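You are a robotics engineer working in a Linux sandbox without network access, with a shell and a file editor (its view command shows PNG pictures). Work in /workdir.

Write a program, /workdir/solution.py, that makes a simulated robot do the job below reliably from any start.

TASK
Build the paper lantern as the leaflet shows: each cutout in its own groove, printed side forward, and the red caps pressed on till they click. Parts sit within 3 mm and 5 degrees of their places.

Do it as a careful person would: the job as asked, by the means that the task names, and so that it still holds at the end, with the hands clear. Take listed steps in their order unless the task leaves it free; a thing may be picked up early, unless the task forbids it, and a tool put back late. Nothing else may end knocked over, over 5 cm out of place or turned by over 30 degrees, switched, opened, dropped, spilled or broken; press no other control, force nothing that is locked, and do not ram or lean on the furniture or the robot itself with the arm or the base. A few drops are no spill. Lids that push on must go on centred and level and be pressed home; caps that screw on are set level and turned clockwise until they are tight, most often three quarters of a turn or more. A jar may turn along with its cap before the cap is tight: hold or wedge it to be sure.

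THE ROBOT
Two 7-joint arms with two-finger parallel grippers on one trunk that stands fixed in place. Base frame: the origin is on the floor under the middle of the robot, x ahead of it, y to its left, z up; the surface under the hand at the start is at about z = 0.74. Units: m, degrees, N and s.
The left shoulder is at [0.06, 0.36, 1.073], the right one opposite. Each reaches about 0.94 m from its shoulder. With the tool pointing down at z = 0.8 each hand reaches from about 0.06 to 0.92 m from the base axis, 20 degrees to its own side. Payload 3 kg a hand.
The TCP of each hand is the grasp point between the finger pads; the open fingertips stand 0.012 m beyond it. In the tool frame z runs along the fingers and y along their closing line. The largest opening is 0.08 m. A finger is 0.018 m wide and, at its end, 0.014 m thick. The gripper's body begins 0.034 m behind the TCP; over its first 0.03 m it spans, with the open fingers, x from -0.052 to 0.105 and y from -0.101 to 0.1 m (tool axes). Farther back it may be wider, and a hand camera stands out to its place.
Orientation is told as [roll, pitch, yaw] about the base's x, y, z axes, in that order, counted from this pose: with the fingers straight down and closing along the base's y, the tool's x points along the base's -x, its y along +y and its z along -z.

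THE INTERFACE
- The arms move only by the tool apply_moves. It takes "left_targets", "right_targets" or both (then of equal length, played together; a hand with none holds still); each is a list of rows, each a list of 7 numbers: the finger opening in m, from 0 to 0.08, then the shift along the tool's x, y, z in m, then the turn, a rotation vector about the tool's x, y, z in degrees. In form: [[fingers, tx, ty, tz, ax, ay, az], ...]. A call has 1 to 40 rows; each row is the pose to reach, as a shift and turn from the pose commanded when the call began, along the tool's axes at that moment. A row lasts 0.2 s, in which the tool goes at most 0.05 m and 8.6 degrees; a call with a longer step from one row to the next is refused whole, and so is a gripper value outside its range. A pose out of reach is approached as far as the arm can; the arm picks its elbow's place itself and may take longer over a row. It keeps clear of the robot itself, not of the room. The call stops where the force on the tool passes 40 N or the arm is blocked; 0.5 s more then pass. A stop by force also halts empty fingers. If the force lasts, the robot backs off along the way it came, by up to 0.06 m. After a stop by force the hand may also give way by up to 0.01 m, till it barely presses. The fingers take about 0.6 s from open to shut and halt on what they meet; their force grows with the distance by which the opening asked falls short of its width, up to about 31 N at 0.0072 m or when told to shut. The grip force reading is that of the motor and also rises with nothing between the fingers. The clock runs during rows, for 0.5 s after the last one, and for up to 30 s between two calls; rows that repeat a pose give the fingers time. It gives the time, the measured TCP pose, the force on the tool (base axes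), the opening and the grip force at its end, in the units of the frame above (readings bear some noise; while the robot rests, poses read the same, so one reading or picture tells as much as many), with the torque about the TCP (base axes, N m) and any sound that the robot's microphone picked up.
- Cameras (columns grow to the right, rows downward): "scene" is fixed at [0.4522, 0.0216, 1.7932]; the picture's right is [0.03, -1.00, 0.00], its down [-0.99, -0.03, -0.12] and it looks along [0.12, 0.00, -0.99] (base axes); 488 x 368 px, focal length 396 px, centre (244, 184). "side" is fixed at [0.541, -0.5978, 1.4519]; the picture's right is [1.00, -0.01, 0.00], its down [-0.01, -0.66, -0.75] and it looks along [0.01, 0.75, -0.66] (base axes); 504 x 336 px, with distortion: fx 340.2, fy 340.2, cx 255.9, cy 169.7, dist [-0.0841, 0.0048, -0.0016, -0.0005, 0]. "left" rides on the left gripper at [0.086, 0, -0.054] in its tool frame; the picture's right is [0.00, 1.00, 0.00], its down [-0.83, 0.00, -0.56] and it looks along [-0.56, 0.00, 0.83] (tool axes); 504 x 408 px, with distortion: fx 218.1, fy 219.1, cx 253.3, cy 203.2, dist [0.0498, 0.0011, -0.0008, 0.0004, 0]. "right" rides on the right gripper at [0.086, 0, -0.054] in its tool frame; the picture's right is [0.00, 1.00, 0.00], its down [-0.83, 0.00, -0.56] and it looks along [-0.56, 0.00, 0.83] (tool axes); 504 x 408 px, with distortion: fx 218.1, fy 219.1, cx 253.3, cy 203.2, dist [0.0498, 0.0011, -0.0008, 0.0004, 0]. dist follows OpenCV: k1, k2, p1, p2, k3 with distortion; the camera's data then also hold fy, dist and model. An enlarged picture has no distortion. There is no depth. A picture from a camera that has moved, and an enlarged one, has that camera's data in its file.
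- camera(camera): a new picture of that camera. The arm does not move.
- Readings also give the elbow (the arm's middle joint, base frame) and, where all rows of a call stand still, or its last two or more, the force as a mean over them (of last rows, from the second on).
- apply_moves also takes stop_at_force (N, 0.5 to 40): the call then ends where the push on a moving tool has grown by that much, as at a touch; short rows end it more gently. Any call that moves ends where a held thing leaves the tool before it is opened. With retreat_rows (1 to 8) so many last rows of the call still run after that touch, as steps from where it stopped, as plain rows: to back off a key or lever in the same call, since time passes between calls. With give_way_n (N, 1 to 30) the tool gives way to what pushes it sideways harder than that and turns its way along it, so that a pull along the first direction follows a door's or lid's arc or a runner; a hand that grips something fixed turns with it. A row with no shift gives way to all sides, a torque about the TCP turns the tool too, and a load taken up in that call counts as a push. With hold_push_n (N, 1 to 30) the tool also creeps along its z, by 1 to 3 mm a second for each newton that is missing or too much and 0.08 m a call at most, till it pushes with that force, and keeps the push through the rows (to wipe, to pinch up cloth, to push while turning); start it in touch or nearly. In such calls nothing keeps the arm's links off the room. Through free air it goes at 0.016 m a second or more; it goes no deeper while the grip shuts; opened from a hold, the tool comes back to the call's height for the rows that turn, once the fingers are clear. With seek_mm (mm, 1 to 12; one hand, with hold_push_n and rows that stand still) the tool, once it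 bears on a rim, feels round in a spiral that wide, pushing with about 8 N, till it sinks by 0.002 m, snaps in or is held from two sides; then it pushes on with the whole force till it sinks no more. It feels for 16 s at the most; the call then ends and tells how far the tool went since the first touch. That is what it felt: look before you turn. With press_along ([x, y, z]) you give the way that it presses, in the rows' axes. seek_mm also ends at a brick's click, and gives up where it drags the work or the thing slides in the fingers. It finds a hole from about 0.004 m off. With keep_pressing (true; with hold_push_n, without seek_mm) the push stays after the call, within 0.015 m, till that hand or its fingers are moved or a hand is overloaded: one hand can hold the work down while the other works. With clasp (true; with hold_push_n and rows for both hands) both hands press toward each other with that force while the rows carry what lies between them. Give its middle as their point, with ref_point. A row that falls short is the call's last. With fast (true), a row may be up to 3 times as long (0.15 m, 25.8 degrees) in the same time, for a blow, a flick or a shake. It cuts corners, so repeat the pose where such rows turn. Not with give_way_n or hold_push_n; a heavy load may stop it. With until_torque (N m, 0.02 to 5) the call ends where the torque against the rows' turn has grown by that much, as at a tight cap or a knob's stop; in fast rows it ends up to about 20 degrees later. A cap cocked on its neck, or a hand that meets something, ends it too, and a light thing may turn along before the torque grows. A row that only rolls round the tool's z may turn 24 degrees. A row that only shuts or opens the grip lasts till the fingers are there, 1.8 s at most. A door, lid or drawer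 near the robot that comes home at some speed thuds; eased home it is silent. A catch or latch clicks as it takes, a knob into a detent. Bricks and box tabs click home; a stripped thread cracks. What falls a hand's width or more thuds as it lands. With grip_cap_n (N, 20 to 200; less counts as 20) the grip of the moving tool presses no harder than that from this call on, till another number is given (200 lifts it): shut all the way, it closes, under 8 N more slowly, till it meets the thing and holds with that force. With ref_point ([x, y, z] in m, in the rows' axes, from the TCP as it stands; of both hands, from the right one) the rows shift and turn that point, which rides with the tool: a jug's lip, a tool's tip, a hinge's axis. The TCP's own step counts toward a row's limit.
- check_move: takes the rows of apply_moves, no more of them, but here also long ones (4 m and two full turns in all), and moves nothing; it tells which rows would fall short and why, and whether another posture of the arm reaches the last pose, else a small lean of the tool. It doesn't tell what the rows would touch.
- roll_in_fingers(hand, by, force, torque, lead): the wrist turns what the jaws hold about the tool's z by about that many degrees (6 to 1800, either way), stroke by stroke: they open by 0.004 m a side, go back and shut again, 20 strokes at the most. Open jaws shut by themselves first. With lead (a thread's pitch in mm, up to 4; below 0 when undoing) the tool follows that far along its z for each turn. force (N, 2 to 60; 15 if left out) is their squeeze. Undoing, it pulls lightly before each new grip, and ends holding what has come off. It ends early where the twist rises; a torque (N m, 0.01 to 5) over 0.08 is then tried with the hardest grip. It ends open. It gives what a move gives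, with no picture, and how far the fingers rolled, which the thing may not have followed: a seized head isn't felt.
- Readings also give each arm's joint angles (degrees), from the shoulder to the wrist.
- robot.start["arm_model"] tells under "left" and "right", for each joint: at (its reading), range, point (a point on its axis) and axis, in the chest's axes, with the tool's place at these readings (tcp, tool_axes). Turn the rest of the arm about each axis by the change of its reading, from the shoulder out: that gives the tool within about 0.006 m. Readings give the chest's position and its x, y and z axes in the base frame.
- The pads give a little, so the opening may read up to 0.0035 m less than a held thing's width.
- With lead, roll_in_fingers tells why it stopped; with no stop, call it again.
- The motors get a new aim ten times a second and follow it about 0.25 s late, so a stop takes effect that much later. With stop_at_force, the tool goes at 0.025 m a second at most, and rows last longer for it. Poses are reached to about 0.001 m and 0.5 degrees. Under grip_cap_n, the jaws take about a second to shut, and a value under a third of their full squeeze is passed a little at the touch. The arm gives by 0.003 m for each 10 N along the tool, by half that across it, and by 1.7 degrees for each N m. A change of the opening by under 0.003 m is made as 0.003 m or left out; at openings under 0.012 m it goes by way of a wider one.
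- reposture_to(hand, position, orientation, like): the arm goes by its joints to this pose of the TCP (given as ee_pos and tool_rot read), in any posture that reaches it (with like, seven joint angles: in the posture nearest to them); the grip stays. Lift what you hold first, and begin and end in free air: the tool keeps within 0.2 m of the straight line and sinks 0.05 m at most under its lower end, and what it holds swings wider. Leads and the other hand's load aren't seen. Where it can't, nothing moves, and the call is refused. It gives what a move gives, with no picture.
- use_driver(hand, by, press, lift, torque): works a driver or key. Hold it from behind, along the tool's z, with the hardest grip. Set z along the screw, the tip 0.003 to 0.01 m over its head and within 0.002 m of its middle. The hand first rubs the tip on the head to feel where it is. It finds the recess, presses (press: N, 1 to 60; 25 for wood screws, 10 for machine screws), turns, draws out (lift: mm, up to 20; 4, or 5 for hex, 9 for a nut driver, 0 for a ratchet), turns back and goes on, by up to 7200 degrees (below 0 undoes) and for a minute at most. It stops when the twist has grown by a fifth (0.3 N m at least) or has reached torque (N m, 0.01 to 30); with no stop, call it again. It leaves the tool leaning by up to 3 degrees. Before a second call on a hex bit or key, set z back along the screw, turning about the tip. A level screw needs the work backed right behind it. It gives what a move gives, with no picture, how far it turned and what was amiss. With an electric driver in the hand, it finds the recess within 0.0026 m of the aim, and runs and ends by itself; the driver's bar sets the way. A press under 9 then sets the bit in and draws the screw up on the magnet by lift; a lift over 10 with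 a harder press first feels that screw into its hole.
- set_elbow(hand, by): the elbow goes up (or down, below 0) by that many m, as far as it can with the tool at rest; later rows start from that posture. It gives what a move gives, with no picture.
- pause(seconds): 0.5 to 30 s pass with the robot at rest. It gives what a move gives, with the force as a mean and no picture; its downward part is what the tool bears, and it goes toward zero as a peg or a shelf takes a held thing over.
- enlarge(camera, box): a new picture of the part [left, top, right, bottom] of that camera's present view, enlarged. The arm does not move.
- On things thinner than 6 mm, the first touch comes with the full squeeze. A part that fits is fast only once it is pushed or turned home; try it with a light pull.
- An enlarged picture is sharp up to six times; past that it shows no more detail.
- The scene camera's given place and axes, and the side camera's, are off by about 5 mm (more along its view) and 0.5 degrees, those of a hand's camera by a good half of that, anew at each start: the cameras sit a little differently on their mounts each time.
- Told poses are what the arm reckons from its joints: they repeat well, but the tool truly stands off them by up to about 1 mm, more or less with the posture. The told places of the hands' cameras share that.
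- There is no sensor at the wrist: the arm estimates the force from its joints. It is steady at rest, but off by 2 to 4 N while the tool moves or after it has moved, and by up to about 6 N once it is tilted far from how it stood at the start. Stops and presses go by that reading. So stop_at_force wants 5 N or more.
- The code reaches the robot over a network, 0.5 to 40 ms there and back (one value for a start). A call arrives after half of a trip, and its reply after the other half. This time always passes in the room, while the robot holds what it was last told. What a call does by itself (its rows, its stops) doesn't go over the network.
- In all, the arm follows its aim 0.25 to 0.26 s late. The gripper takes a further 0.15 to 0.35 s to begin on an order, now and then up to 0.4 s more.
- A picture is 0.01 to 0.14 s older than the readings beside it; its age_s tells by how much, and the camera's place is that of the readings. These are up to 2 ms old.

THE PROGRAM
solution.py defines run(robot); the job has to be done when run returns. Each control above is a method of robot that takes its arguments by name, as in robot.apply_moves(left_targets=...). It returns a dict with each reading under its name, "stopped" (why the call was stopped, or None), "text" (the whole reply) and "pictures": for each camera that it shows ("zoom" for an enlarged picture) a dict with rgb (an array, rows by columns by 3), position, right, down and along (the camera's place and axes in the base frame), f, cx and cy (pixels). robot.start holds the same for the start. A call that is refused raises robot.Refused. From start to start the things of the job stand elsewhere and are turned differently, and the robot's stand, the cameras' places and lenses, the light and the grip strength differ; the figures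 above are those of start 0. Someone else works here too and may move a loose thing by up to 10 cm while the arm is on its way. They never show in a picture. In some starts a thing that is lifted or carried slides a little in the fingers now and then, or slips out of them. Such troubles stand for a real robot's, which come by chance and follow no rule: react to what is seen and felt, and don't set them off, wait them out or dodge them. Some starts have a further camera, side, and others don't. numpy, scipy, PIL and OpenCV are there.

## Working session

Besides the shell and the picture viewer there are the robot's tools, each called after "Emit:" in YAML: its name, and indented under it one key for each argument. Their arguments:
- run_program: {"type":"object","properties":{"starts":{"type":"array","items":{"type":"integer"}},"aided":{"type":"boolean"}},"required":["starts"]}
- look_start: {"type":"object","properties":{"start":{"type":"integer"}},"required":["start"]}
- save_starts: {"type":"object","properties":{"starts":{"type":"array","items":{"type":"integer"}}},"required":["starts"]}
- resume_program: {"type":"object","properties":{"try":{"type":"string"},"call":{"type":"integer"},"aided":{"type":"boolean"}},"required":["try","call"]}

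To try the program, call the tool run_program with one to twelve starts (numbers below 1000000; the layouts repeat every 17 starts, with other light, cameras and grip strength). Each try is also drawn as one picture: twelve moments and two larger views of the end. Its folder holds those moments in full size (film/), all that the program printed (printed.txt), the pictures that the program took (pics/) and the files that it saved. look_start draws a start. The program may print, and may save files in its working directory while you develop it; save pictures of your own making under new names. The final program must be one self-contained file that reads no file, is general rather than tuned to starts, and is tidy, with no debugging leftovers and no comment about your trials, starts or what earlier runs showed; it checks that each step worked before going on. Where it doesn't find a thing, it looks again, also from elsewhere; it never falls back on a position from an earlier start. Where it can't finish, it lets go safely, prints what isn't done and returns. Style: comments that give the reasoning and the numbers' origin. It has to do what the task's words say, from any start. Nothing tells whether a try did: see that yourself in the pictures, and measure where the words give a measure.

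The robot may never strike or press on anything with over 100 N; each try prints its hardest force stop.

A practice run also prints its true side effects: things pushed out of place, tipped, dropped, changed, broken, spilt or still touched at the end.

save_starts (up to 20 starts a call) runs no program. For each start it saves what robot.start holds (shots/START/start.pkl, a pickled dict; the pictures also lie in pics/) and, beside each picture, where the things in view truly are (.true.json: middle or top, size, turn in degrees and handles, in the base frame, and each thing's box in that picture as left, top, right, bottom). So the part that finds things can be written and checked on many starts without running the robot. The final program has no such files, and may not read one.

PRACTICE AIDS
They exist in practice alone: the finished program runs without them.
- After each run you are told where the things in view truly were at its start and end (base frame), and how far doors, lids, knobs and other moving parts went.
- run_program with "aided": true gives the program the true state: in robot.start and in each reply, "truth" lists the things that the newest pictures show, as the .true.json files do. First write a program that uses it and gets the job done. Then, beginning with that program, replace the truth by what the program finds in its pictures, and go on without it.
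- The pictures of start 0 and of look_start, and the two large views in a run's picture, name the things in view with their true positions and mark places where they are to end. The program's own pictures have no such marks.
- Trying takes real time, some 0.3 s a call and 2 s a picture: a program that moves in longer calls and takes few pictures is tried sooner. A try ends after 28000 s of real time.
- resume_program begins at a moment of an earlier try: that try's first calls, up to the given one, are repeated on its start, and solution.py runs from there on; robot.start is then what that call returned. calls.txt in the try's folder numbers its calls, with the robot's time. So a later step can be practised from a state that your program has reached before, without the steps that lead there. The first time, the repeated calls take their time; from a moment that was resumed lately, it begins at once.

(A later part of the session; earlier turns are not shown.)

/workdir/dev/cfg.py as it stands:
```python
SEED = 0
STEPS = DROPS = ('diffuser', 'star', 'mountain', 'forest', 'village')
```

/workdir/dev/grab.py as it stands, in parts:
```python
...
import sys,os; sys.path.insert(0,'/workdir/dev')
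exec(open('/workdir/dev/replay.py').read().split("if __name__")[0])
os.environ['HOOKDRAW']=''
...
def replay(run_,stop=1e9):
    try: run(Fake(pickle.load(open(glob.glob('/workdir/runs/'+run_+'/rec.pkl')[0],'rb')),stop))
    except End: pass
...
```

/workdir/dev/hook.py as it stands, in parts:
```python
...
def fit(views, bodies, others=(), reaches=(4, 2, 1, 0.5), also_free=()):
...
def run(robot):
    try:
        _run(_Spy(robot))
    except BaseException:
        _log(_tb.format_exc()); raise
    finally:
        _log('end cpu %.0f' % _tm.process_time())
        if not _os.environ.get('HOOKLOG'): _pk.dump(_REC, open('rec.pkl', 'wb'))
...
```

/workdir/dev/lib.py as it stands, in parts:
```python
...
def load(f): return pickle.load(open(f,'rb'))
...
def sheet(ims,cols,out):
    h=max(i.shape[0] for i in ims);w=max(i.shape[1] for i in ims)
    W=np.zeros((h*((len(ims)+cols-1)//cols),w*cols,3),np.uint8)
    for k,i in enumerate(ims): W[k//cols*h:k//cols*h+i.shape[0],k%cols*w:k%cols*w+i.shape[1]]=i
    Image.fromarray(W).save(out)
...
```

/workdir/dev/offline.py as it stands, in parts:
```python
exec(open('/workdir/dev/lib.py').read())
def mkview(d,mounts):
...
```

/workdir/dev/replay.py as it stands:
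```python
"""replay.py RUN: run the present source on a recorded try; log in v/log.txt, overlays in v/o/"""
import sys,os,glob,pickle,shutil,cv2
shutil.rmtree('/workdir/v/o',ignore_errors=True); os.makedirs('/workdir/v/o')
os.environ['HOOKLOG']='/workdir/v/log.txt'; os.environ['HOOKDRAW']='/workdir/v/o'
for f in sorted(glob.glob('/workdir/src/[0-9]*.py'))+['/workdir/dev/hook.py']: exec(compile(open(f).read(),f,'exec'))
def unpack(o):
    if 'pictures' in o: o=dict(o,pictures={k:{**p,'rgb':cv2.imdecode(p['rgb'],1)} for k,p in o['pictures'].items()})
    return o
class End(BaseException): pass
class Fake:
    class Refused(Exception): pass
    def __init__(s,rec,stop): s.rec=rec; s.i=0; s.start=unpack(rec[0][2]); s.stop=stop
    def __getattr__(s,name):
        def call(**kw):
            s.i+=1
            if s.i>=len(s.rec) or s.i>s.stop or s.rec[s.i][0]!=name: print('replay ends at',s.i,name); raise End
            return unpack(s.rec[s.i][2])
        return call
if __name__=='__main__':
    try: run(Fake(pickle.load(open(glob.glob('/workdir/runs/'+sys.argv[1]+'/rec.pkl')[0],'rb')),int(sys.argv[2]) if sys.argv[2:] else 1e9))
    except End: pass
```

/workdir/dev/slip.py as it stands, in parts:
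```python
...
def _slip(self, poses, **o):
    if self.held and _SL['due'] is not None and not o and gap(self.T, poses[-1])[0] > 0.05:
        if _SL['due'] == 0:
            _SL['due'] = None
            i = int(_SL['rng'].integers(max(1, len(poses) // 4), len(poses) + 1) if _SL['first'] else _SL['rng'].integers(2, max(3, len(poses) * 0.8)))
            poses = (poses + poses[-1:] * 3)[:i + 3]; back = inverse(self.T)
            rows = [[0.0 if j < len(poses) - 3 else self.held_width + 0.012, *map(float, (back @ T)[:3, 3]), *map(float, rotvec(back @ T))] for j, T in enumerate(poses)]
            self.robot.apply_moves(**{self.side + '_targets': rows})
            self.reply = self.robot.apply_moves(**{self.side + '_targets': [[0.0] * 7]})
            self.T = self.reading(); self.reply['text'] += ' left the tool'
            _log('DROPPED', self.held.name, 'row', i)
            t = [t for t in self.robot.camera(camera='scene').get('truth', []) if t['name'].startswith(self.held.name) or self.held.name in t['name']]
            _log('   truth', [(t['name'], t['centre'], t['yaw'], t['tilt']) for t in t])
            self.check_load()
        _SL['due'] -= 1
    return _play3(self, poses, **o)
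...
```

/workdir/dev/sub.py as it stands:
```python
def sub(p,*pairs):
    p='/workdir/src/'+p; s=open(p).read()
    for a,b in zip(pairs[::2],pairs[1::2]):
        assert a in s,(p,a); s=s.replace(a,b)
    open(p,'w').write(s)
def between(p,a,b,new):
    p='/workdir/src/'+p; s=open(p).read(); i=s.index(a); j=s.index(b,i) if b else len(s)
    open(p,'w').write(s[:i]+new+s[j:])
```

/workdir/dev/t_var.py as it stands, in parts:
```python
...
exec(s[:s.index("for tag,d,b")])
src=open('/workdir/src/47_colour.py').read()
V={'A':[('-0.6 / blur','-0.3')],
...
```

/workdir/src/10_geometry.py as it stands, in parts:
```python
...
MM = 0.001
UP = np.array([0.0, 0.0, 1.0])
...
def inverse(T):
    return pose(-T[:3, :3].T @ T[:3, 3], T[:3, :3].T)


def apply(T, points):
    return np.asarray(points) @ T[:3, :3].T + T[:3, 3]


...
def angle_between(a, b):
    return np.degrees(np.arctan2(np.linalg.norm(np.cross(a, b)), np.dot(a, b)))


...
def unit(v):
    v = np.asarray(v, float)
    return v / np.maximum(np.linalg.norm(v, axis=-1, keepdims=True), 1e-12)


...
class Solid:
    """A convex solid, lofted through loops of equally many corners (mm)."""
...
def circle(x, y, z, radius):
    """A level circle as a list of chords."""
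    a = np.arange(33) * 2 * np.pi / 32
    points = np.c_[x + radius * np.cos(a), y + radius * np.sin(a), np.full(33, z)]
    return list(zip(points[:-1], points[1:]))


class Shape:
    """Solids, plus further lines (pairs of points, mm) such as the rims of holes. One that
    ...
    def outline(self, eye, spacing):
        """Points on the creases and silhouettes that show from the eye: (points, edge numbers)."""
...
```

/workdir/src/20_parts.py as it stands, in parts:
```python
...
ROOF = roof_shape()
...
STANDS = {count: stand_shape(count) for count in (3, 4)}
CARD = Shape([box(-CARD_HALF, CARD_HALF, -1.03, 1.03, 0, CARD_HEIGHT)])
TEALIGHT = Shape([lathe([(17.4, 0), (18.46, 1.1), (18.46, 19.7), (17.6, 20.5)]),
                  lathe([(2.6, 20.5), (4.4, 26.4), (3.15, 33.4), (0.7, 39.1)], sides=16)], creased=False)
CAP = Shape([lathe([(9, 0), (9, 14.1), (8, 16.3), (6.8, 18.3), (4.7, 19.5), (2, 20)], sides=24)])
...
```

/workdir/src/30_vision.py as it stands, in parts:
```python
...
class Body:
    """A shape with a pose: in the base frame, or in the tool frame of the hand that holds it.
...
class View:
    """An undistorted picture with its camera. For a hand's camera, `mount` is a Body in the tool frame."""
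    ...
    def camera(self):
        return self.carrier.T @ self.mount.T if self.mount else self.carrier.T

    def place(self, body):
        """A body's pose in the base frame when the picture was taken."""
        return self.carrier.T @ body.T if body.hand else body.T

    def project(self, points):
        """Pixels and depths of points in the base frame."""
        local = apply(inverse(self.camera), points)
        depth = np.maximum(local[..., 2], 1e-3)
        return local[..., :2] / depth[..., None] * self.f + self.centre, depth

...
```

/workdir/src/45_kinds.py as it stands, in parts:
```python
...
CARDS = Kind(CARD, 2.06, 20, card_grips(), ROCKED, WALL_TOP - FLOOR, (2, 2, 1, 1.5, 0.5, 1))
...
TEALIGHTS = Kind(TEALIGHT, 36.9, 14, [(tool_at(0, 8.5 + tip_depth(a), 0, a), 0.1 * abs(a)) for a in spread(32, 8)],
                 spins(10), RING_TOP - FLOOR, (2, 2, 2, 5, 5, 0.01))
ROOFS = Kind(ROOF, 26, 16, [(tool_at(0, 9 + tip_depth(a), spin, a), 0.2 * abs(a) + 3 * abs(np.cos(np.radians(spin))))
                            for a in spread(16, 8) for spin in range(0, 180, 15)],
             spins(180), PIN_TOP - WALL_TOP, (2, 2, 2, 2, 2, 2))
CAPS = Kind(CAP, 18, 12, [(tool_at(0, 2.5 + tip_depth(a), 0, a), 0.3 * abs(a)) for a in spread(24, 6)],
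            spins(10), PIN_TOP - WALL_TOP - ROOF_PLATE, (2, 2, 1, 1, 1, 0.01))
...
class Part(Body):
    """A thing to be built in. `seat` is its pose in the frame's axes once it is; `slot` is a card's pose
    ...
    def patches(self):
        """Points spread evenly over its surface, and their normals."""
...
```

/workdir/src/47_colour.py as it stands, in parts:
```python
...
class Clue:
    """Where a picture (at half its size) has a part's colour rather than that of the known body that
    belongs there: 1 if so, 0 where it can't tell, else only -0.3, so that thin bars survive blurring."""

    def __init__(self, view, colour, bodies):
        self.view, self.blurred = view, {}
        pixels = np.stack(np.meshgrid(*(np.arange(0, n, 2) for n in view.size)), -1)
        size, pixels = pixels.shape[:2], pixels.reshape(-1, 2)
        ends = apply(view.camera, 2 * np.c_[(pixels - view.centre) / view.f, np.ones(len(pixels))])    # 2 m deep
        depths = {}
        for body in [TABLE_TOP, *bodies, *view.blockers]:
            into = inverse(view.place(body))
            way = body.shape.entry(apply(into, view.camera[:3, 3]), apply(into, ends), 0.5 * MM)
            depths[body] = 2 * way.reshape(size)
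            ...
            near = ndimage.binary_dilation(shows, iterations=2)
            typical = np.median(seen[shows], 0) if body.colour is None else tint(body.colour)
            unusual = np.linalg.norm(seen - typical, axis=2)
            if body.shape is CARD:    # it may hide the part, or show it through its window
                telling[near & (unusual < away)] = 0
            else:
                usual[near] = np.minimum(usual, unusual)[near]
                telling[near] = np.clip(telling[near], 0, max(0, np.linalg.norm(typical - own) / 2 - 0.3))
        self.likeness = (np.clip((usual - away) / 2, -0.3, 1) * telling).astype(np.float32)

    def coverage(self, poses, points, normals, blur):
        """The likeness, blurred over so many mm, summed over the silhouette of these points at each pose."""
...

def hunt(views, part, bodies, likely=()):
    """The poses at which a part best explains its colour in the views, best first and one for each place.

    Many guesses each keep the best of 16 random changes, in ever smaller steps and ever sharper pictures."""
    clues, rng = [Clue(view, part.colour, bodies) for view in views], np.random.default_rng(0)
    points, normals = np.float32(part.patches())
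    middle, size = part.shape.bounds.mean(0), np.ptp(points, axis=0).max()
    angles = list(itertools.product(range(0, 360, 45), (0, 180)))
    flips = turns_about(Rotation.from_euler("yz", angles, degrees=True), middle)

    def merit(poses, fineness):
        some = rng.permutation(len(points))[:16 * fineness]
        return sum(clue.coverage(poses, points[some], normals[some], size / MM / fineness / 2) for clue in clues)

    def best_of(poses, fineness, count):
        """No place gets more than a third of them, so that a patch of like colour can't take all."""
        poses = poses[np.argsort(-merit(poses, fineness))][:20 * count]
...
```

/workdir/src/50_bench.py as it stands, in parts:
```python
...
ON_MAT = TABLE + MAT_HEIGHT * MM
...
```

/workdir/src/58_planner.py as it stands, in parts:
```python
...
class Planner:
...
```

View /workdir/v/a.png

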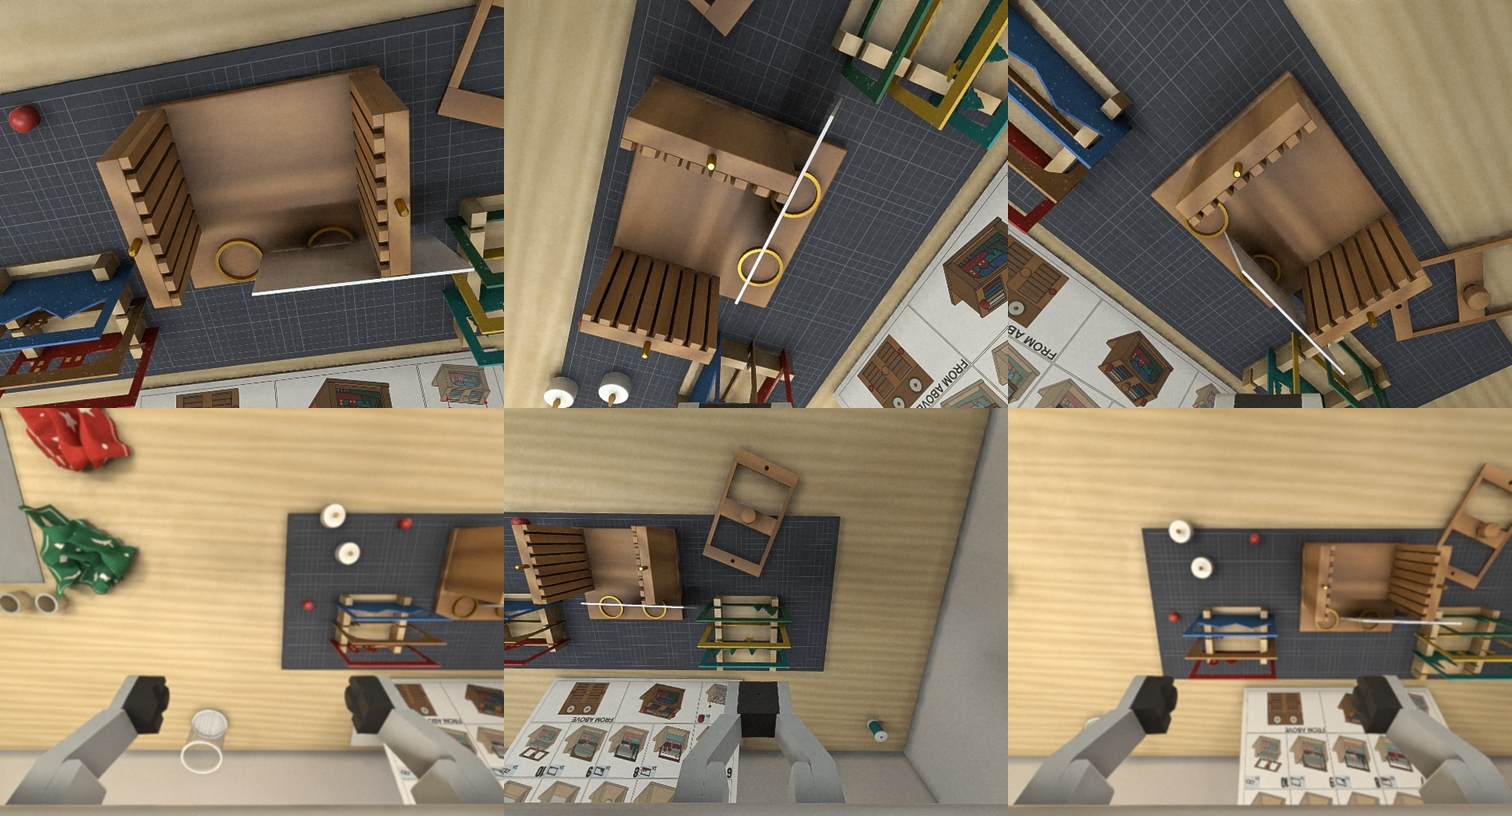

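```bash
cd /workdir; awk '$1>=137 && $1<=172' runs/024_start11/log.txt | cut -c1-190; awk '$1>=247 && $1<=262' runs/024_start11/log.txt | cut -c1-260
```

```text
137 246.7   hunt [132, 134, 137] star [660 128 758]96 [603 194 758]81 [719 61 735]80 cpu 6.5
137 246.7   fit [132, 134, 137] star 0.99/524 moved [-1.5 -0.8 0.2][-1.6 0.5 -0.8] at [626.9 167.4 764.2] -138.6 tilt 97.9
137 246.7 plan star left grasp [-70.5 -12.0 40.0] lean 90 width 9 odd True tool tilt 8 cpu 4.4
137 246.7 take 
138 261.5     apply l 16 [21.0 -125.2 -5.5 118.1]  -> [712.0 178.2 924.3] F [-0.9 0.0 -0.7] w 21.1 g 0 
139 267.0     apply l 5 [21.0 -14.7 1.0 113.2] {'stop_at_force': 8.0} -> [711.8 179.3 810.5] F [1.4 -1.0 1.1] w 21.1 g 0 
139 267.0 close_on 
140 267.7     apply l 1 [21.0 -0.5 -0.2 15.2]  -> [710.5 180.0 795.5] F [-0.5 -1.0 0.9] w 21.1 g 0 
141 271.6     apply l 17 [21.0 -0.0 0.1 32.1] {'stop_at_force': 5} -> [707.1 183.8 763.8] F [0.5 -1.1 0.4] w 21.1 g 0 
142 272.8     apply l 1 [0.0 0.0 0.0 0.0]  -> [707.0 183.8 763.7] F [1.4 -1.2 0.0] w 7.8 g 29 
142 272.8 way_out [0.00 0.00 1.00] cpu 0.0
143 275.9     apply l 13 [0.0 8.0 0.3 -59.5] {'give_way_n': 8.0} -> [707.5 183.1 823.5] F [0.2 -0.7 -0.5] w 7.8 g 29 
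144 277.4     apply l 5 [0.0 13.8 0.5 -102.3]  -> [707.2 183.9 927.2] F [-1.3 0.0 0.5] w 7.8 g 29 
144 277.4 hand_over left 
145 282.6     apply l 20 [0.0 43.0 -267.7 -174.9]  -> [494.7 19.8 1105.0] F [-0.5 2.2 -0.3] w 7.8 g 29 
146 283.4     apply l 1 [0.0 -0.4 -1.0 -0.6]  -> [493.5 19.5 1105.0] F [-0.1 1.6 0.0] w 7.8 g 29 
147 287.9     apply r 20 [80.0 -20.8 108.8 -8.3]  -> [371.2 -301.0 1111.5] F [-1.0 0.5 -0.6] w 80.1 g 0 
148 292.4     apply r 20 [80.0 -84.1 -34.3 63.5]  -> [391.6 -191.7 1119.8] F [-4.7 -0.7 -0.8] w 80.1 g 0 
149 293.6     apply r 3 [80.0 1.9 -0.7 4.7]  -> [393.4 -187.4 1121.3] F [-4.1 0.3 -3.9] w 80.1 g 0 
151 296.4     apply r 11 [80.0 -0.6 -57.5 87.9]  -> [372.8 -91.3 1156.6] F [-4.8 -1.5 0.4] w 80.1 g 0 
153 296.4   hunt [150, 152, 153] star [431 16 1068]57 [446 181 1028]46 [527 23 1128]51 cpu 7.2
153 296.4   fit [150, 152, 153] star 0.98/172 moved [-0.3 0.4 0.2][-0.6 -0.1 0.1] at [455.5 51.4 1039.9] 172.9 tilt 57.5
154 304.6     apply r 4 [22.1 0.2 0.2 60.7]  -> [394.8 -48.1 1119.4] F [-3.0 -0.9 0.5] w 22.1 g 0 
154 304.6 close_on 
155 305.4     apply r 1 [22.1 -0.1 0.2 14.8]  -> [399.7 -38.2 1109.5] F [-4.1 0.6 -0.1] w 22.1 g 0 
156 307.3     apply r 3 [22.1 0.1 -0.1 25.0] {'stop_at_force': 8.0} -> [408.9 -20.2 1094.8] F [-0.7 -0.7 -0.4] w 22.1 g 0 
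157 308.4     apply r 1 [0.0 0.0 0.0 0.0]  -> [408.9 -20.3 1094.9] F [-2.3 -0.3 -0.8] w 1.3 g 29 
158 309.5     apply l 1 [19.8 0.0 0.0 0.0]  -> [493.5 19.7 1105.0] F [0.0 1.8 1.5] w 20.0 g 0 
159 312.3     apply l 11 [19.8 83.8 -11.2 -155.1]  -> [467.8 190.1 1147.9] F [0.1 3.1 -0.4] w 20.0 g 0 
160 316.2     repos l 1 [0.0 0.0 0.0 0.0] {'hand': 'left', 'position': [0.35, 0.41019999999999995, 1.1031], 'orientation': [0.0, 0.0, 0.0], 'like': [0.0, -50.0, 0.0, 155.0, 0.0, 75.0, 0.0]} 
160 316.2 set_in right  
161 320.7     repos r 1 [0.0 0.0 0.0 0.0] {'hand': 'right', 'position': [0.35, -0.4098, 1.1031], 'orientation': [0.0, 0.0, 0.0], 'like': [0.0, -50.0, 0.0, 155.0, 0.0, 75.0, 0.0]} -> [350.2 -
162 325.2     apply r 20 [0.0 -193.9 664.2 88.9]  -> [543.9 254.9 1014.1] F [-2.2 0.4 -0.1] w 1.3 g 29 
162 325.2       off seat [0.9 0.4 149.8][0.0 -0.0 0.2]
164 325.2   fit [163, 164] frame 0.94/885 moved [0.2 0.2 -0.6][0.1 0.0 -0.0] at [573.0 261.0 747.5] 103.1 tilt 0.1
164 325.2   fit [164] corners 1.00/6 moved [-0.2 -0.0 0.0][-0.0 0.0 0.0] at [14.5 -0.0 101.1] 180.0 tilt 8.3
165 328.1     apply r 3 [0.0 5.9 -0.4 39.0] {'stop_at_force': 8.0} -> [544.2 254.5 974.9] F [-2.0 -0.3 2.7] w 1.3 g 29 
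165 328.1       off seat [-0.2 0.3 111.1][-0.1 -0.1 0.0]
167 328.1   fit [166, 167] frame 0.92/850 moved [-0.1 -0.1 0.3][-0.0 0.0 -0.0] at [573.1 260.9 747.8] 103.1 tilt 0.1
167 328.1   fit [167] corners 1.00/6 moved [-0.1 0.0 0.0][-0.0 0.0 -0.0] at [14.5 0.0 101.1] -180.0 tilt 8.3
168 329.3     apply r 2 [0.0 0.3 -0.1 1.0]  -> [544.2 254.5 973.9] F [-2.2 -0.6 2.3] w 1.3 g 29 
168 329.3       off seat [-0.0 0.3 110.0][-0.1 -0.1 0.1]
169 333.6     apply r 19 [0.0 13.6 0.2 92.4] {'stop_at_force': 8.0} -> [544.0 254.0 880.3] F [-0.1 -0.3 1.3] w 1.3 g 29 
169 333.6       off seat [-0.3 0.6 16.4][-0.1 -0.1 0.1]
170 334.7     apply r 1 [14.0 0.0 0.0 0.0]  -> [544.0 254.0 880.4] F [-0.1 -0.3 1.4] w 14.3 g 0 
171 336.1     apply r 4 [14.0 -13.7 -0.3 -93.9]  -> [544.0 254.2 975.1] F [-0.6 -2.2 -1.2] w 14.3 g 0 
172 339.6     repos r 1 [0.0 0.0 0.0 0.0] {'hand': 'right', 'position': [0.35, -0.4098, 1.1031], 'orientation': [0.0, 0.0, 0.0], 'like': [0.0, -50.0, 0.0, 155.0, 0.0, 75.0, 0.0]} -> [349.5 -
247 519.1     apply l 20 [0.0 239.2 -295.7 -180.9]  -> [584.0 124.5 1065.7] F [0.4 1.1 -0.9] w 8.1 g 29 
248 521.6     apply l 10 [0.0 -121.4 -114.5 27.5]  -> [471.3 8.7 1119.0] F [2.0 1.6 0.1] w 8.1 g 29 
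249 526.2     apply r 20 [80.0 -46.0 100.3 19.9]  -> [396.2 -309.6 1082.9] F [-3.1 0.5 -1.0] w 80.1 g 0 
250 530.7     apply r 20 [80.0 -58.0 -58.6 75.1]  -> [440.6 -208.9 1063.5] F [-3.5 -2.2 0.0] w 80.1 g 0 
251 532.6     apply r 9 [80.0 22.3 4.8 31.6]  -> [454.9 -181.1 1059.2] F [-4.8 -0.2 -1.1] w 80.1 g 0 right hand out of reach, approached as far as the arm can: row 7 (row 7: joint 2, 7 at its end (1 is at the shoulder)
253 533.4     apply r 1 [80.0 8.7 -14.2 1.4]  -> [455.0 -181.3 1076.4] F [-5.3 -1.7 -1.7] w 80.1 g 0 
254 538.8     repos r 1 [0.0 0.0 0.0 0.0] {'hand': 'right', 'position': [0.35, -0.4098, 1.1031], 'orientation': [0.0, 0.0, 0.0], 'like': [0.0, -50.0, 0.0, 155.0, 0.0, 75.0, 0.0]} -> [349.6 -409.5 1103.5] F [-1.1 -1.9 0.0] w 80.1 g 0 
255 543.4     apply r 20 [80.0 -30.0 154.1 -5.0]  -> [379.5 -255.4 1108.2] F [-2.5 -0.2 -0.1] w 80.1 g 0 
256 547.9     apply r 20 [80.0 -120.2 -55.1 85.0]  -> [409.2 -101.1 1114.8] F [-3.5 -1.7 0.0] w 80.1 g 0 
257 548.8     apply r 2 [80.0 -0.6 0.2 0.1]  -> [409.3 -101.1 1114.3] F [-4.5 -0.6 -0.1] w 80.1 g 0 
259 548.8   hunt [252, 258, 259] forest [432 38 1060]77 [453 126 1048]101 [403 201 1013]111 cpu 7.1
259 548.8   fit [252, 258, 259] forest 0.82/171 moved [0.4 0.6 -1.1][0.1 -0.2 0.1] at [449.4 87.1 1046.9] 172.1 tilt 76.6
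260 557.4     apply r 4 [22.1 -0.7 0.8 61.3]  -> [421.1 -45.0 1093.0] F [-4.3 0.0 -0.4] w 21.8 g 0 
260 557.4 close_on 
261 558.1     apply r 1 [22.1 -0.3 -0.1 15.1]  -> [424.2 -31.4 1087.6] F [-4.9 -1.2 -0.4] w 21.8 g 0 
262 560.0     apply r 3 [22.1 -0.0 -0.3 25.0] {'stop_at_force': 8.0} -> [429.0 -8.0 1080.0] F [-4.2 -1.4 0.5] w 21.8 g 0 
```

```bash
cd /workdir; cp -r src /tmp/src_024; mkdir -p /tmp/hunts; cat > dev/keep.py <<'EOF'
# ---- development only: keep the arguments of every hunt, with the true pose, for offline work ----
def _light(b):
    sh = next((k for k in ('CARD', 'TEALIGHT', 'CAP', 'ROOF', 'FRAME', 'MAT') if globals()[k] is b.shape), None)
    sh = sh or next(('STANDS[%d]' % n for n in STANDS if STANDS[n] is b.shape), None) or [(s.loops / MM, s.drawn) for s in b.shape.solids]
    return dict(shape=sh, T=b.T, name=b.name, colour=b.colour, hand=bool(b.hand))
_KEPT = []
_hunt2 = hunt
def hunt(views, part, bodies, *a):
    truth = [t for t in _ST.get('alltruth', []) if part.name in t['name']]
    _KEPT.append(dict(n=_ST['n'], part=_light(part), bodies=[_light(b) for b in bodies], args=a, truth=truth, views=[
        dict(png=cv2.imencode('.png', np.ascontiguousarray(v.rgb))[1], f=v.f, centre=v.centre, carrier=v.carrier.T, mount=v.mount.T,
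             blockers=[_light(b) for b in v.blockers], number=v.number) for v in views]))
    _pk.dump(_KEPT, open(_os.environ.get('HUNTS', 'hunts.pkl'), 'wb'))
    return _hunt2(views, part, bodies, *a)
EOF
sed -i "s/            t = \[t for t in self.robot.camera(camera='scene').get('truth', \[\]) if t\['name'\].startswith(self.held.name) or self.held.name in t\['name'\]\]/            _ST['alltruth'] = self.robot.camera(camera='scene').get('truth', []); t = [t for t in _ST['alltruth'] if self.held.name in t['name']]/" dev/slip.py; grep -n alltruth dev/slip.py | cut -c1-80
cat > /tmp/rep.py <<'EOF'
import sys,os,glob
run_,stop=sys.argv[1],int(sys.argv[2])
os.environ['HUNTS']='/workdir/runs/%s/hunts.pkl'%run_
src=open('/workdir/dev/replay.py').read().split("if __name__")[0].replace("/workdir/src/","/tmp/src_024/").replace("['/workdir/dev/hook.py']","['/workdir/dev/'+f for f in ('hook.py','keep.py','cfg.py','slip.py')]").replace("'/workdir/v/log.txt'","'/tmp/log_%s.txt'"%run_).replace("os.environ['HOOKDRAW']='/workdir/v/o'","").replace("shutil.rmtree('/workdir/v/o',ignore_errors=True); os.makedirs('/workdir/v/o')","")
exec(src)
try: run(Fake(pickle.load(open('/workdir/runs/'+run_+'/rec.pkl','rb')),stop))
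except End: pass
EOF
sed -i 's/def pl_dummy//' /tmp/rep.py
python - <<'EOF'
s=open('/tmp/rep.py').read().replace("try: run(Fake","if run_=='024_start0': Planner.odd=lambda *a: None\ntry: run(Fake"); open('/tmp/rep.py','w').write(s)
EOF
(python /tmp/rep.py 024_start0 195; python /tmp/rep.py 024_start10 999) > /tmp/o1 2>&1 & python /tmp/rep.py 024_start11 999 > /tmp/o2 2>&1; wait; tail -n 3 /tmp/o1 /tmp/o2; ls -la runs/024*/hunts.pkl
```

```text
15:            _ST['alltruth'] = self.robot.camera(camera='scene').get('truth', 
==> /tmp/o1 <==
A setback: the forest slipped out of the fingers.
A setback: the village slipped out of the fingers.
The lantern is built.

==> /tmp/o2 <==
A setback: the forest slipped out of the fingers.
A setback: the village slipped out of the fingers.
The lantern is built.
-rw-r--r-- 1 agent agent 16261222 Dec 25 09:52 runs/024_start0/hunts.pkl
-rw-r--r-- 1 agent agent 10737752 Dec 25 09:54 runs/024_start10/hunts.pkl
-rw-r--r-- 1 agent agent 13058930 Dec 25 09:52 runs/024_start11/hunts.pkl
```

```bash
cd /workdir; python - <<'EOF'
exec(open('dev/sub.py').read())
sub('47_colour.py','''    belongs there: 1 if so, 0 where it can't tell, else only -0.3, so that thin bars survive blurring."""

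    def __init__(self, view, colour, bodies):''','''    belongs there: 1 if so, 0 where it can't tell, else only -0.3, so that thin bars survive blurring.
    Only lines of sight that pass through a ball (middle, radius) can speak for the part."""

    def __init__(self, view, colour, bodies, ball):''',
'''        self.likeness = (np.clip((usual - away) / 2, -0.3, 1) * telling).astype(np.float32)
''','''        eye = view.camera[:3, 3]
        through = np.linalg.norm(np.cross(unit(ends - eye), ball[0] - eye), axis=1).reshape(size) < ball[1]
        self.likeness = (np.clip((usual - away) / 2, -0.3, through) * telling).astype(np.float32)
''','''def hunt(views, part, bodies, likely=()):
    """The poses at which a part best explains its colour in the views, best first and one for each place.
''','''def hunt(views, part, bodies, spot, reach, likely):
    """The poses, within reach of a spot, at which a part best explains its colour in the views:
    best first and one for each place.
''','''    clues, rng = [Clue(view, part.colour, bodies) for view in views], np.random.default_rng(0)
    points, normals = np.float32(part.patches())
    middle, size = part.shape.bounds.mean(0), np.ptp(points, axis=0).max()
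''','''    points, normals = np.float32(part.patches())
    middle, size = part.shape.bounds.mean(0), np.ptp(points, axis=0).max()
    clues, rng = [Clue(view, part.colour, bodies, (spot, reach + size / 2)) for view in views], np.random.default_rng(0)
''','''        return sum(clue.coverage(poses, points[some], normals[some], size / MM / fineness / 2) for clue in clues)
''','''        beyond = np.linalg.norm(poses[:, :3, :3] @ middle + poses[:, :3, 3] - spot, axis=1) > reach
        return sum(clue.coverage(poses, points[some], normals[some], size / MM / fineness / 2) for clue in clues) - 1e3 * beyond
''')
EOF
cat > dev/t_kept.py <<'EOF'
exec(open('/workdir/dev/lib.py').read())
import time
def body(d,part=False):
    sh=eval(d['shape']) if isinstance(d['shape'],str) else Shape([Solid(l,dr) for l,dr in d['shape']])
    b=Part({id(CARD):CARDS,id(TEALIGHT):TEALIGHTS,id(CAP):CAPS,id(ROOF):ROOFS}[id(sh)],d['T'],d['name']) if part else Body(sh,d['T'],name=d['name'],hand=d['hand'] or None)
    b.colour=d['colour']; return b
def view(d):
    v=View.__new__(View); v.rgb=cv2.imdecode(d['png'],1); v.smooth=cv2.GaussianBlur(v.rgb.astype(np.float32),(0,0),.7)
    v.f,v.centre=d['f'],d['centre']; v.size=np.array(v.rgb.shape[1::-1]); v.mount=Body(None,d['mount']); v.tensors={}
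    v.carrier=Body(None,d['carrier']); v.blockers=[body(b) for b in d['blockers']]; v.number=d['number']; return v
def kept(pattern):
    for f in sorted(glob.glob('/workdir/runs/'+pattern+'/hunts.pkl')):
        for h in load(f): yield f.split('/')[-2]+':%d'%h['n'],h
def wire(v,T,part,im,sc=1,col=(255,0,255)):
    pts=part.shape.outline(apply(inverse(T),v.camera[:3,3]),3/v.f)[0]
    for p in v.project(apply(T,pts))[0]: cv2.circle(im,tuple(int(c) for c in ((p+.5)*sc-.5)*16),10,col,-1,cv2.LINE_AA,4)
def show(views,part,T,label=''):
    out=[]
    for v in views:
        im=np.ascontiguousarray(v.rgb).copy(); wire(v,T,part,im); cv2.putText(im,label,(4,16),0,.5,(255,255,0),1); out.append(im)
    return out
EOF
cat > /tmp/t1.py <<'EOF'
exec(open('/workdir/dev/t_kept.py').read())
for tag,h in kept('024_start0'):
    if h['n']!=72: continue
    part=body(h['part'],True); V=[view(v) for v in h['views']]; B=[body(b) for b in h['bodies']]
    spot=np.r_[apply(part.T,part.shape.bounds).mean(0)[:2],ON_MAT+.06]
    R=hunt(V,part,B,spot,.16,h['args'][0])
    print(tag,h['truth'][0]['centre'],h['truth'][0]['tilt'],part.colour)
    ims=[]
    for T in R:
        tw=Body(CARD,T,(4,4,4,4,4,4)); fit(V,[tw],[b for b in B if b.shape is not CARD],(8,4,2,1,.6))
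        print(apply(T,CARD.bounds).mean(0)*1000,angle_between(T[:3,2],UP),tw.support,tw.seen,apply(tw.T,CARD.bounds).mean(0)*1000)
    ims=show(V,part,R[0])+[np.dstack([np.uint8(np.clip((cv2.resize(Clue(v,part.colour,B,(spot,.24)).likeness,None,fx=2,fy=2)+.3)*190,0,255))]*3) for v in V]
    sheet(ims,3,'/workdir/v/a.png')
EOF
python /tmp/t1.py
```

```text
024_start0:72 [0.683, 0.176, 0.818] 17 [122.78 120.11 109.67]
[682.83 -35.98 831.81] 37.96015385910129 0.5026455026455027 189 [686.74 -36.11 824.03]
[676.6  177.97 843.44] 20.763437625957994 0.5294117647058824 272 [678.34 177.93 836.99]
[700.67 232.55 785.22] 68.57037425681067 0.5182926829268293 164 [700.49 236.16 782.95]
```

View /workdir/v/a.png

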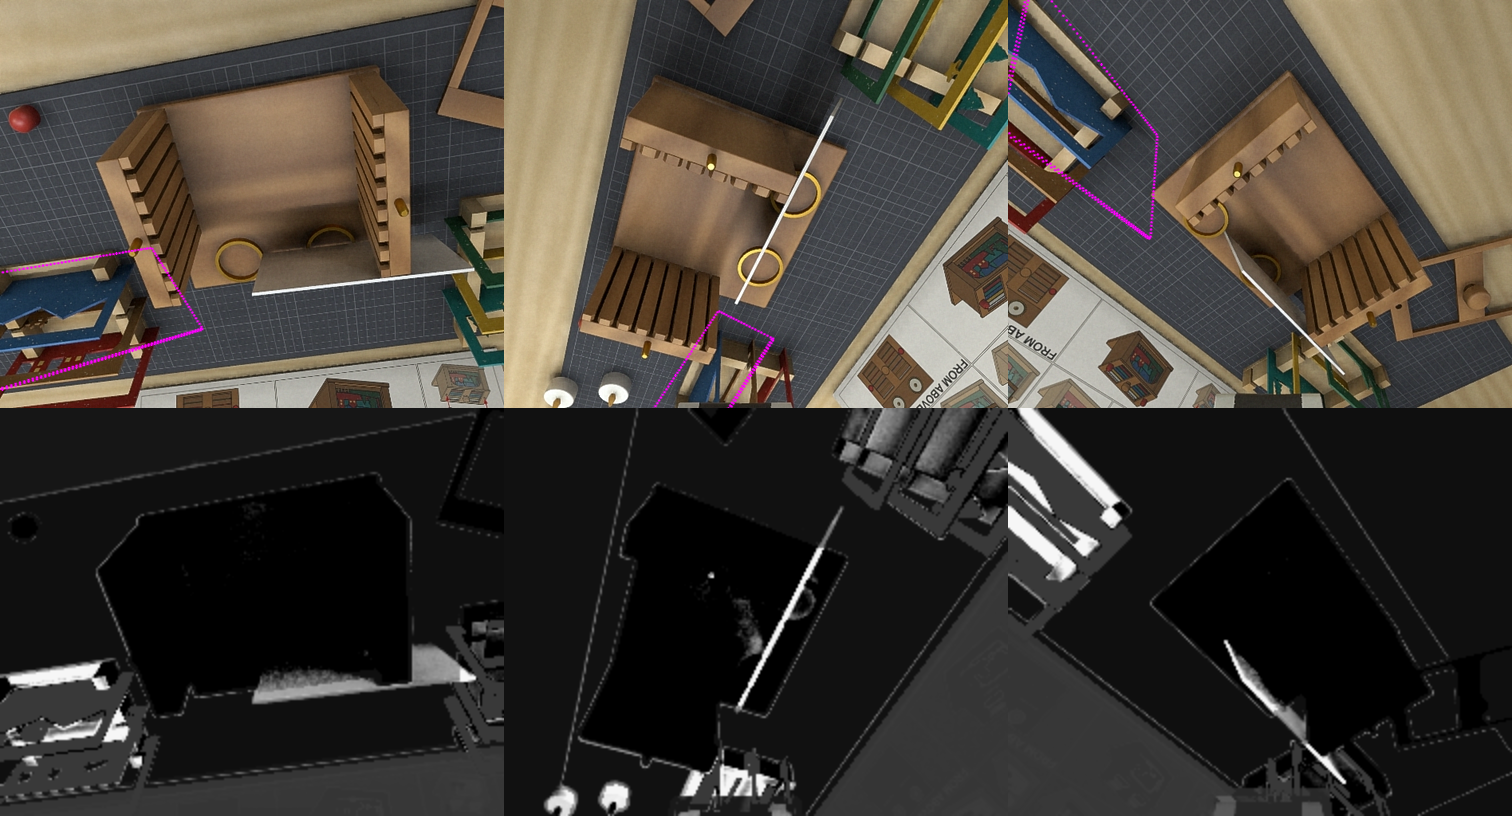

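```bash
cd /workdir; cat > /tmp/t1.py <<'EOF'
exec(open('/workdir/dev/t_kept.py').read())
for tag,h in kept('024_start0'):
    if h['n']!=72: continue
    part=body(h['part'],True); V=[view(v) for v in h['views']]; B=[body(b) for b in h['bodies']]
    print([(b.name,b.colour) for b in B if b.name in('stand','frame','roof','tealight')])
    for b in B:
        if b.name=='stand': b.colour=np.array([140,115,80.])
    spot=np.r_[apply(part.T,part.shape.bounds).mean(0)[:2],ON_MAT+.06]
    R=hunt(V,part,B,spot,.16,h['args'][0])
    print(tag,h['truth'][0]['centre'],h['truth'][0]['tilt'],part.colour)
    for T in R[:1]:
      print(apply(T,CARD.bounds).mean(0)*1000)
      for sl,re in ((4,(4,2,1,.6)),(15,(4,2,1,.6)),(15,(8,4,2,1,.6)),(15,(12,8,8,4,4,2,1,.6))):
        tw=Body(CARD,T,(sl,)*6); fit(V,[tw],[b for b in B if b.shape is not CARD],re)
        print(sl,re,angle_between(tw.T[:3,2],UP),tw.support,tw.seen,apply(tw.T,CARD.bounds).mean(0)*1000)
    ims=show(V,part,R[0])+show(V,part,tw.T)
    sheet(ims,3,'/workdir/v/a.png')
EOF
python /tmp/t1.py
```

```text
[('frame', array([136.75, 100.75,  67.33], dtype=float32)), ('stand', array([55.47, 51.02, 66.72], dtype=float32)), ('stand', array([80.72, 76.21, 49.22], dtype=float32)), ('roof', array([117.1 ,  90.29,  67.32], dtype=float32)), ('tealight', array([232.41, 197.11, 145.19], dtype=float32)), ('tealight', array([218.95, 186.47, 140.18], dtype=float32))]
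024_start0:72 [0.683, 0.176, 0.818] 17 [122.78 120.11 109.67]
[678.94 174.61 835.9 ]
4 (4, 2, 1, 0.6) 18.363160456652416 0.6875 272 [679.93 174.64 830.18]
15 (4, 2, 1, 0.6) 18.31820065006541 0.6974169741697417 271 [680.07 174.59 829.76]
15 (8, 4, 2, 1, 0.6) 18.179084892967875 0.6592592592592592 270 [680.28 174.58 828.92]
15 (12, 8, 8, 4, 4, 2, 1, 0.6) 16.794011274370824 0.9694323144104804 229 [684.23 175.57 818.36]
```

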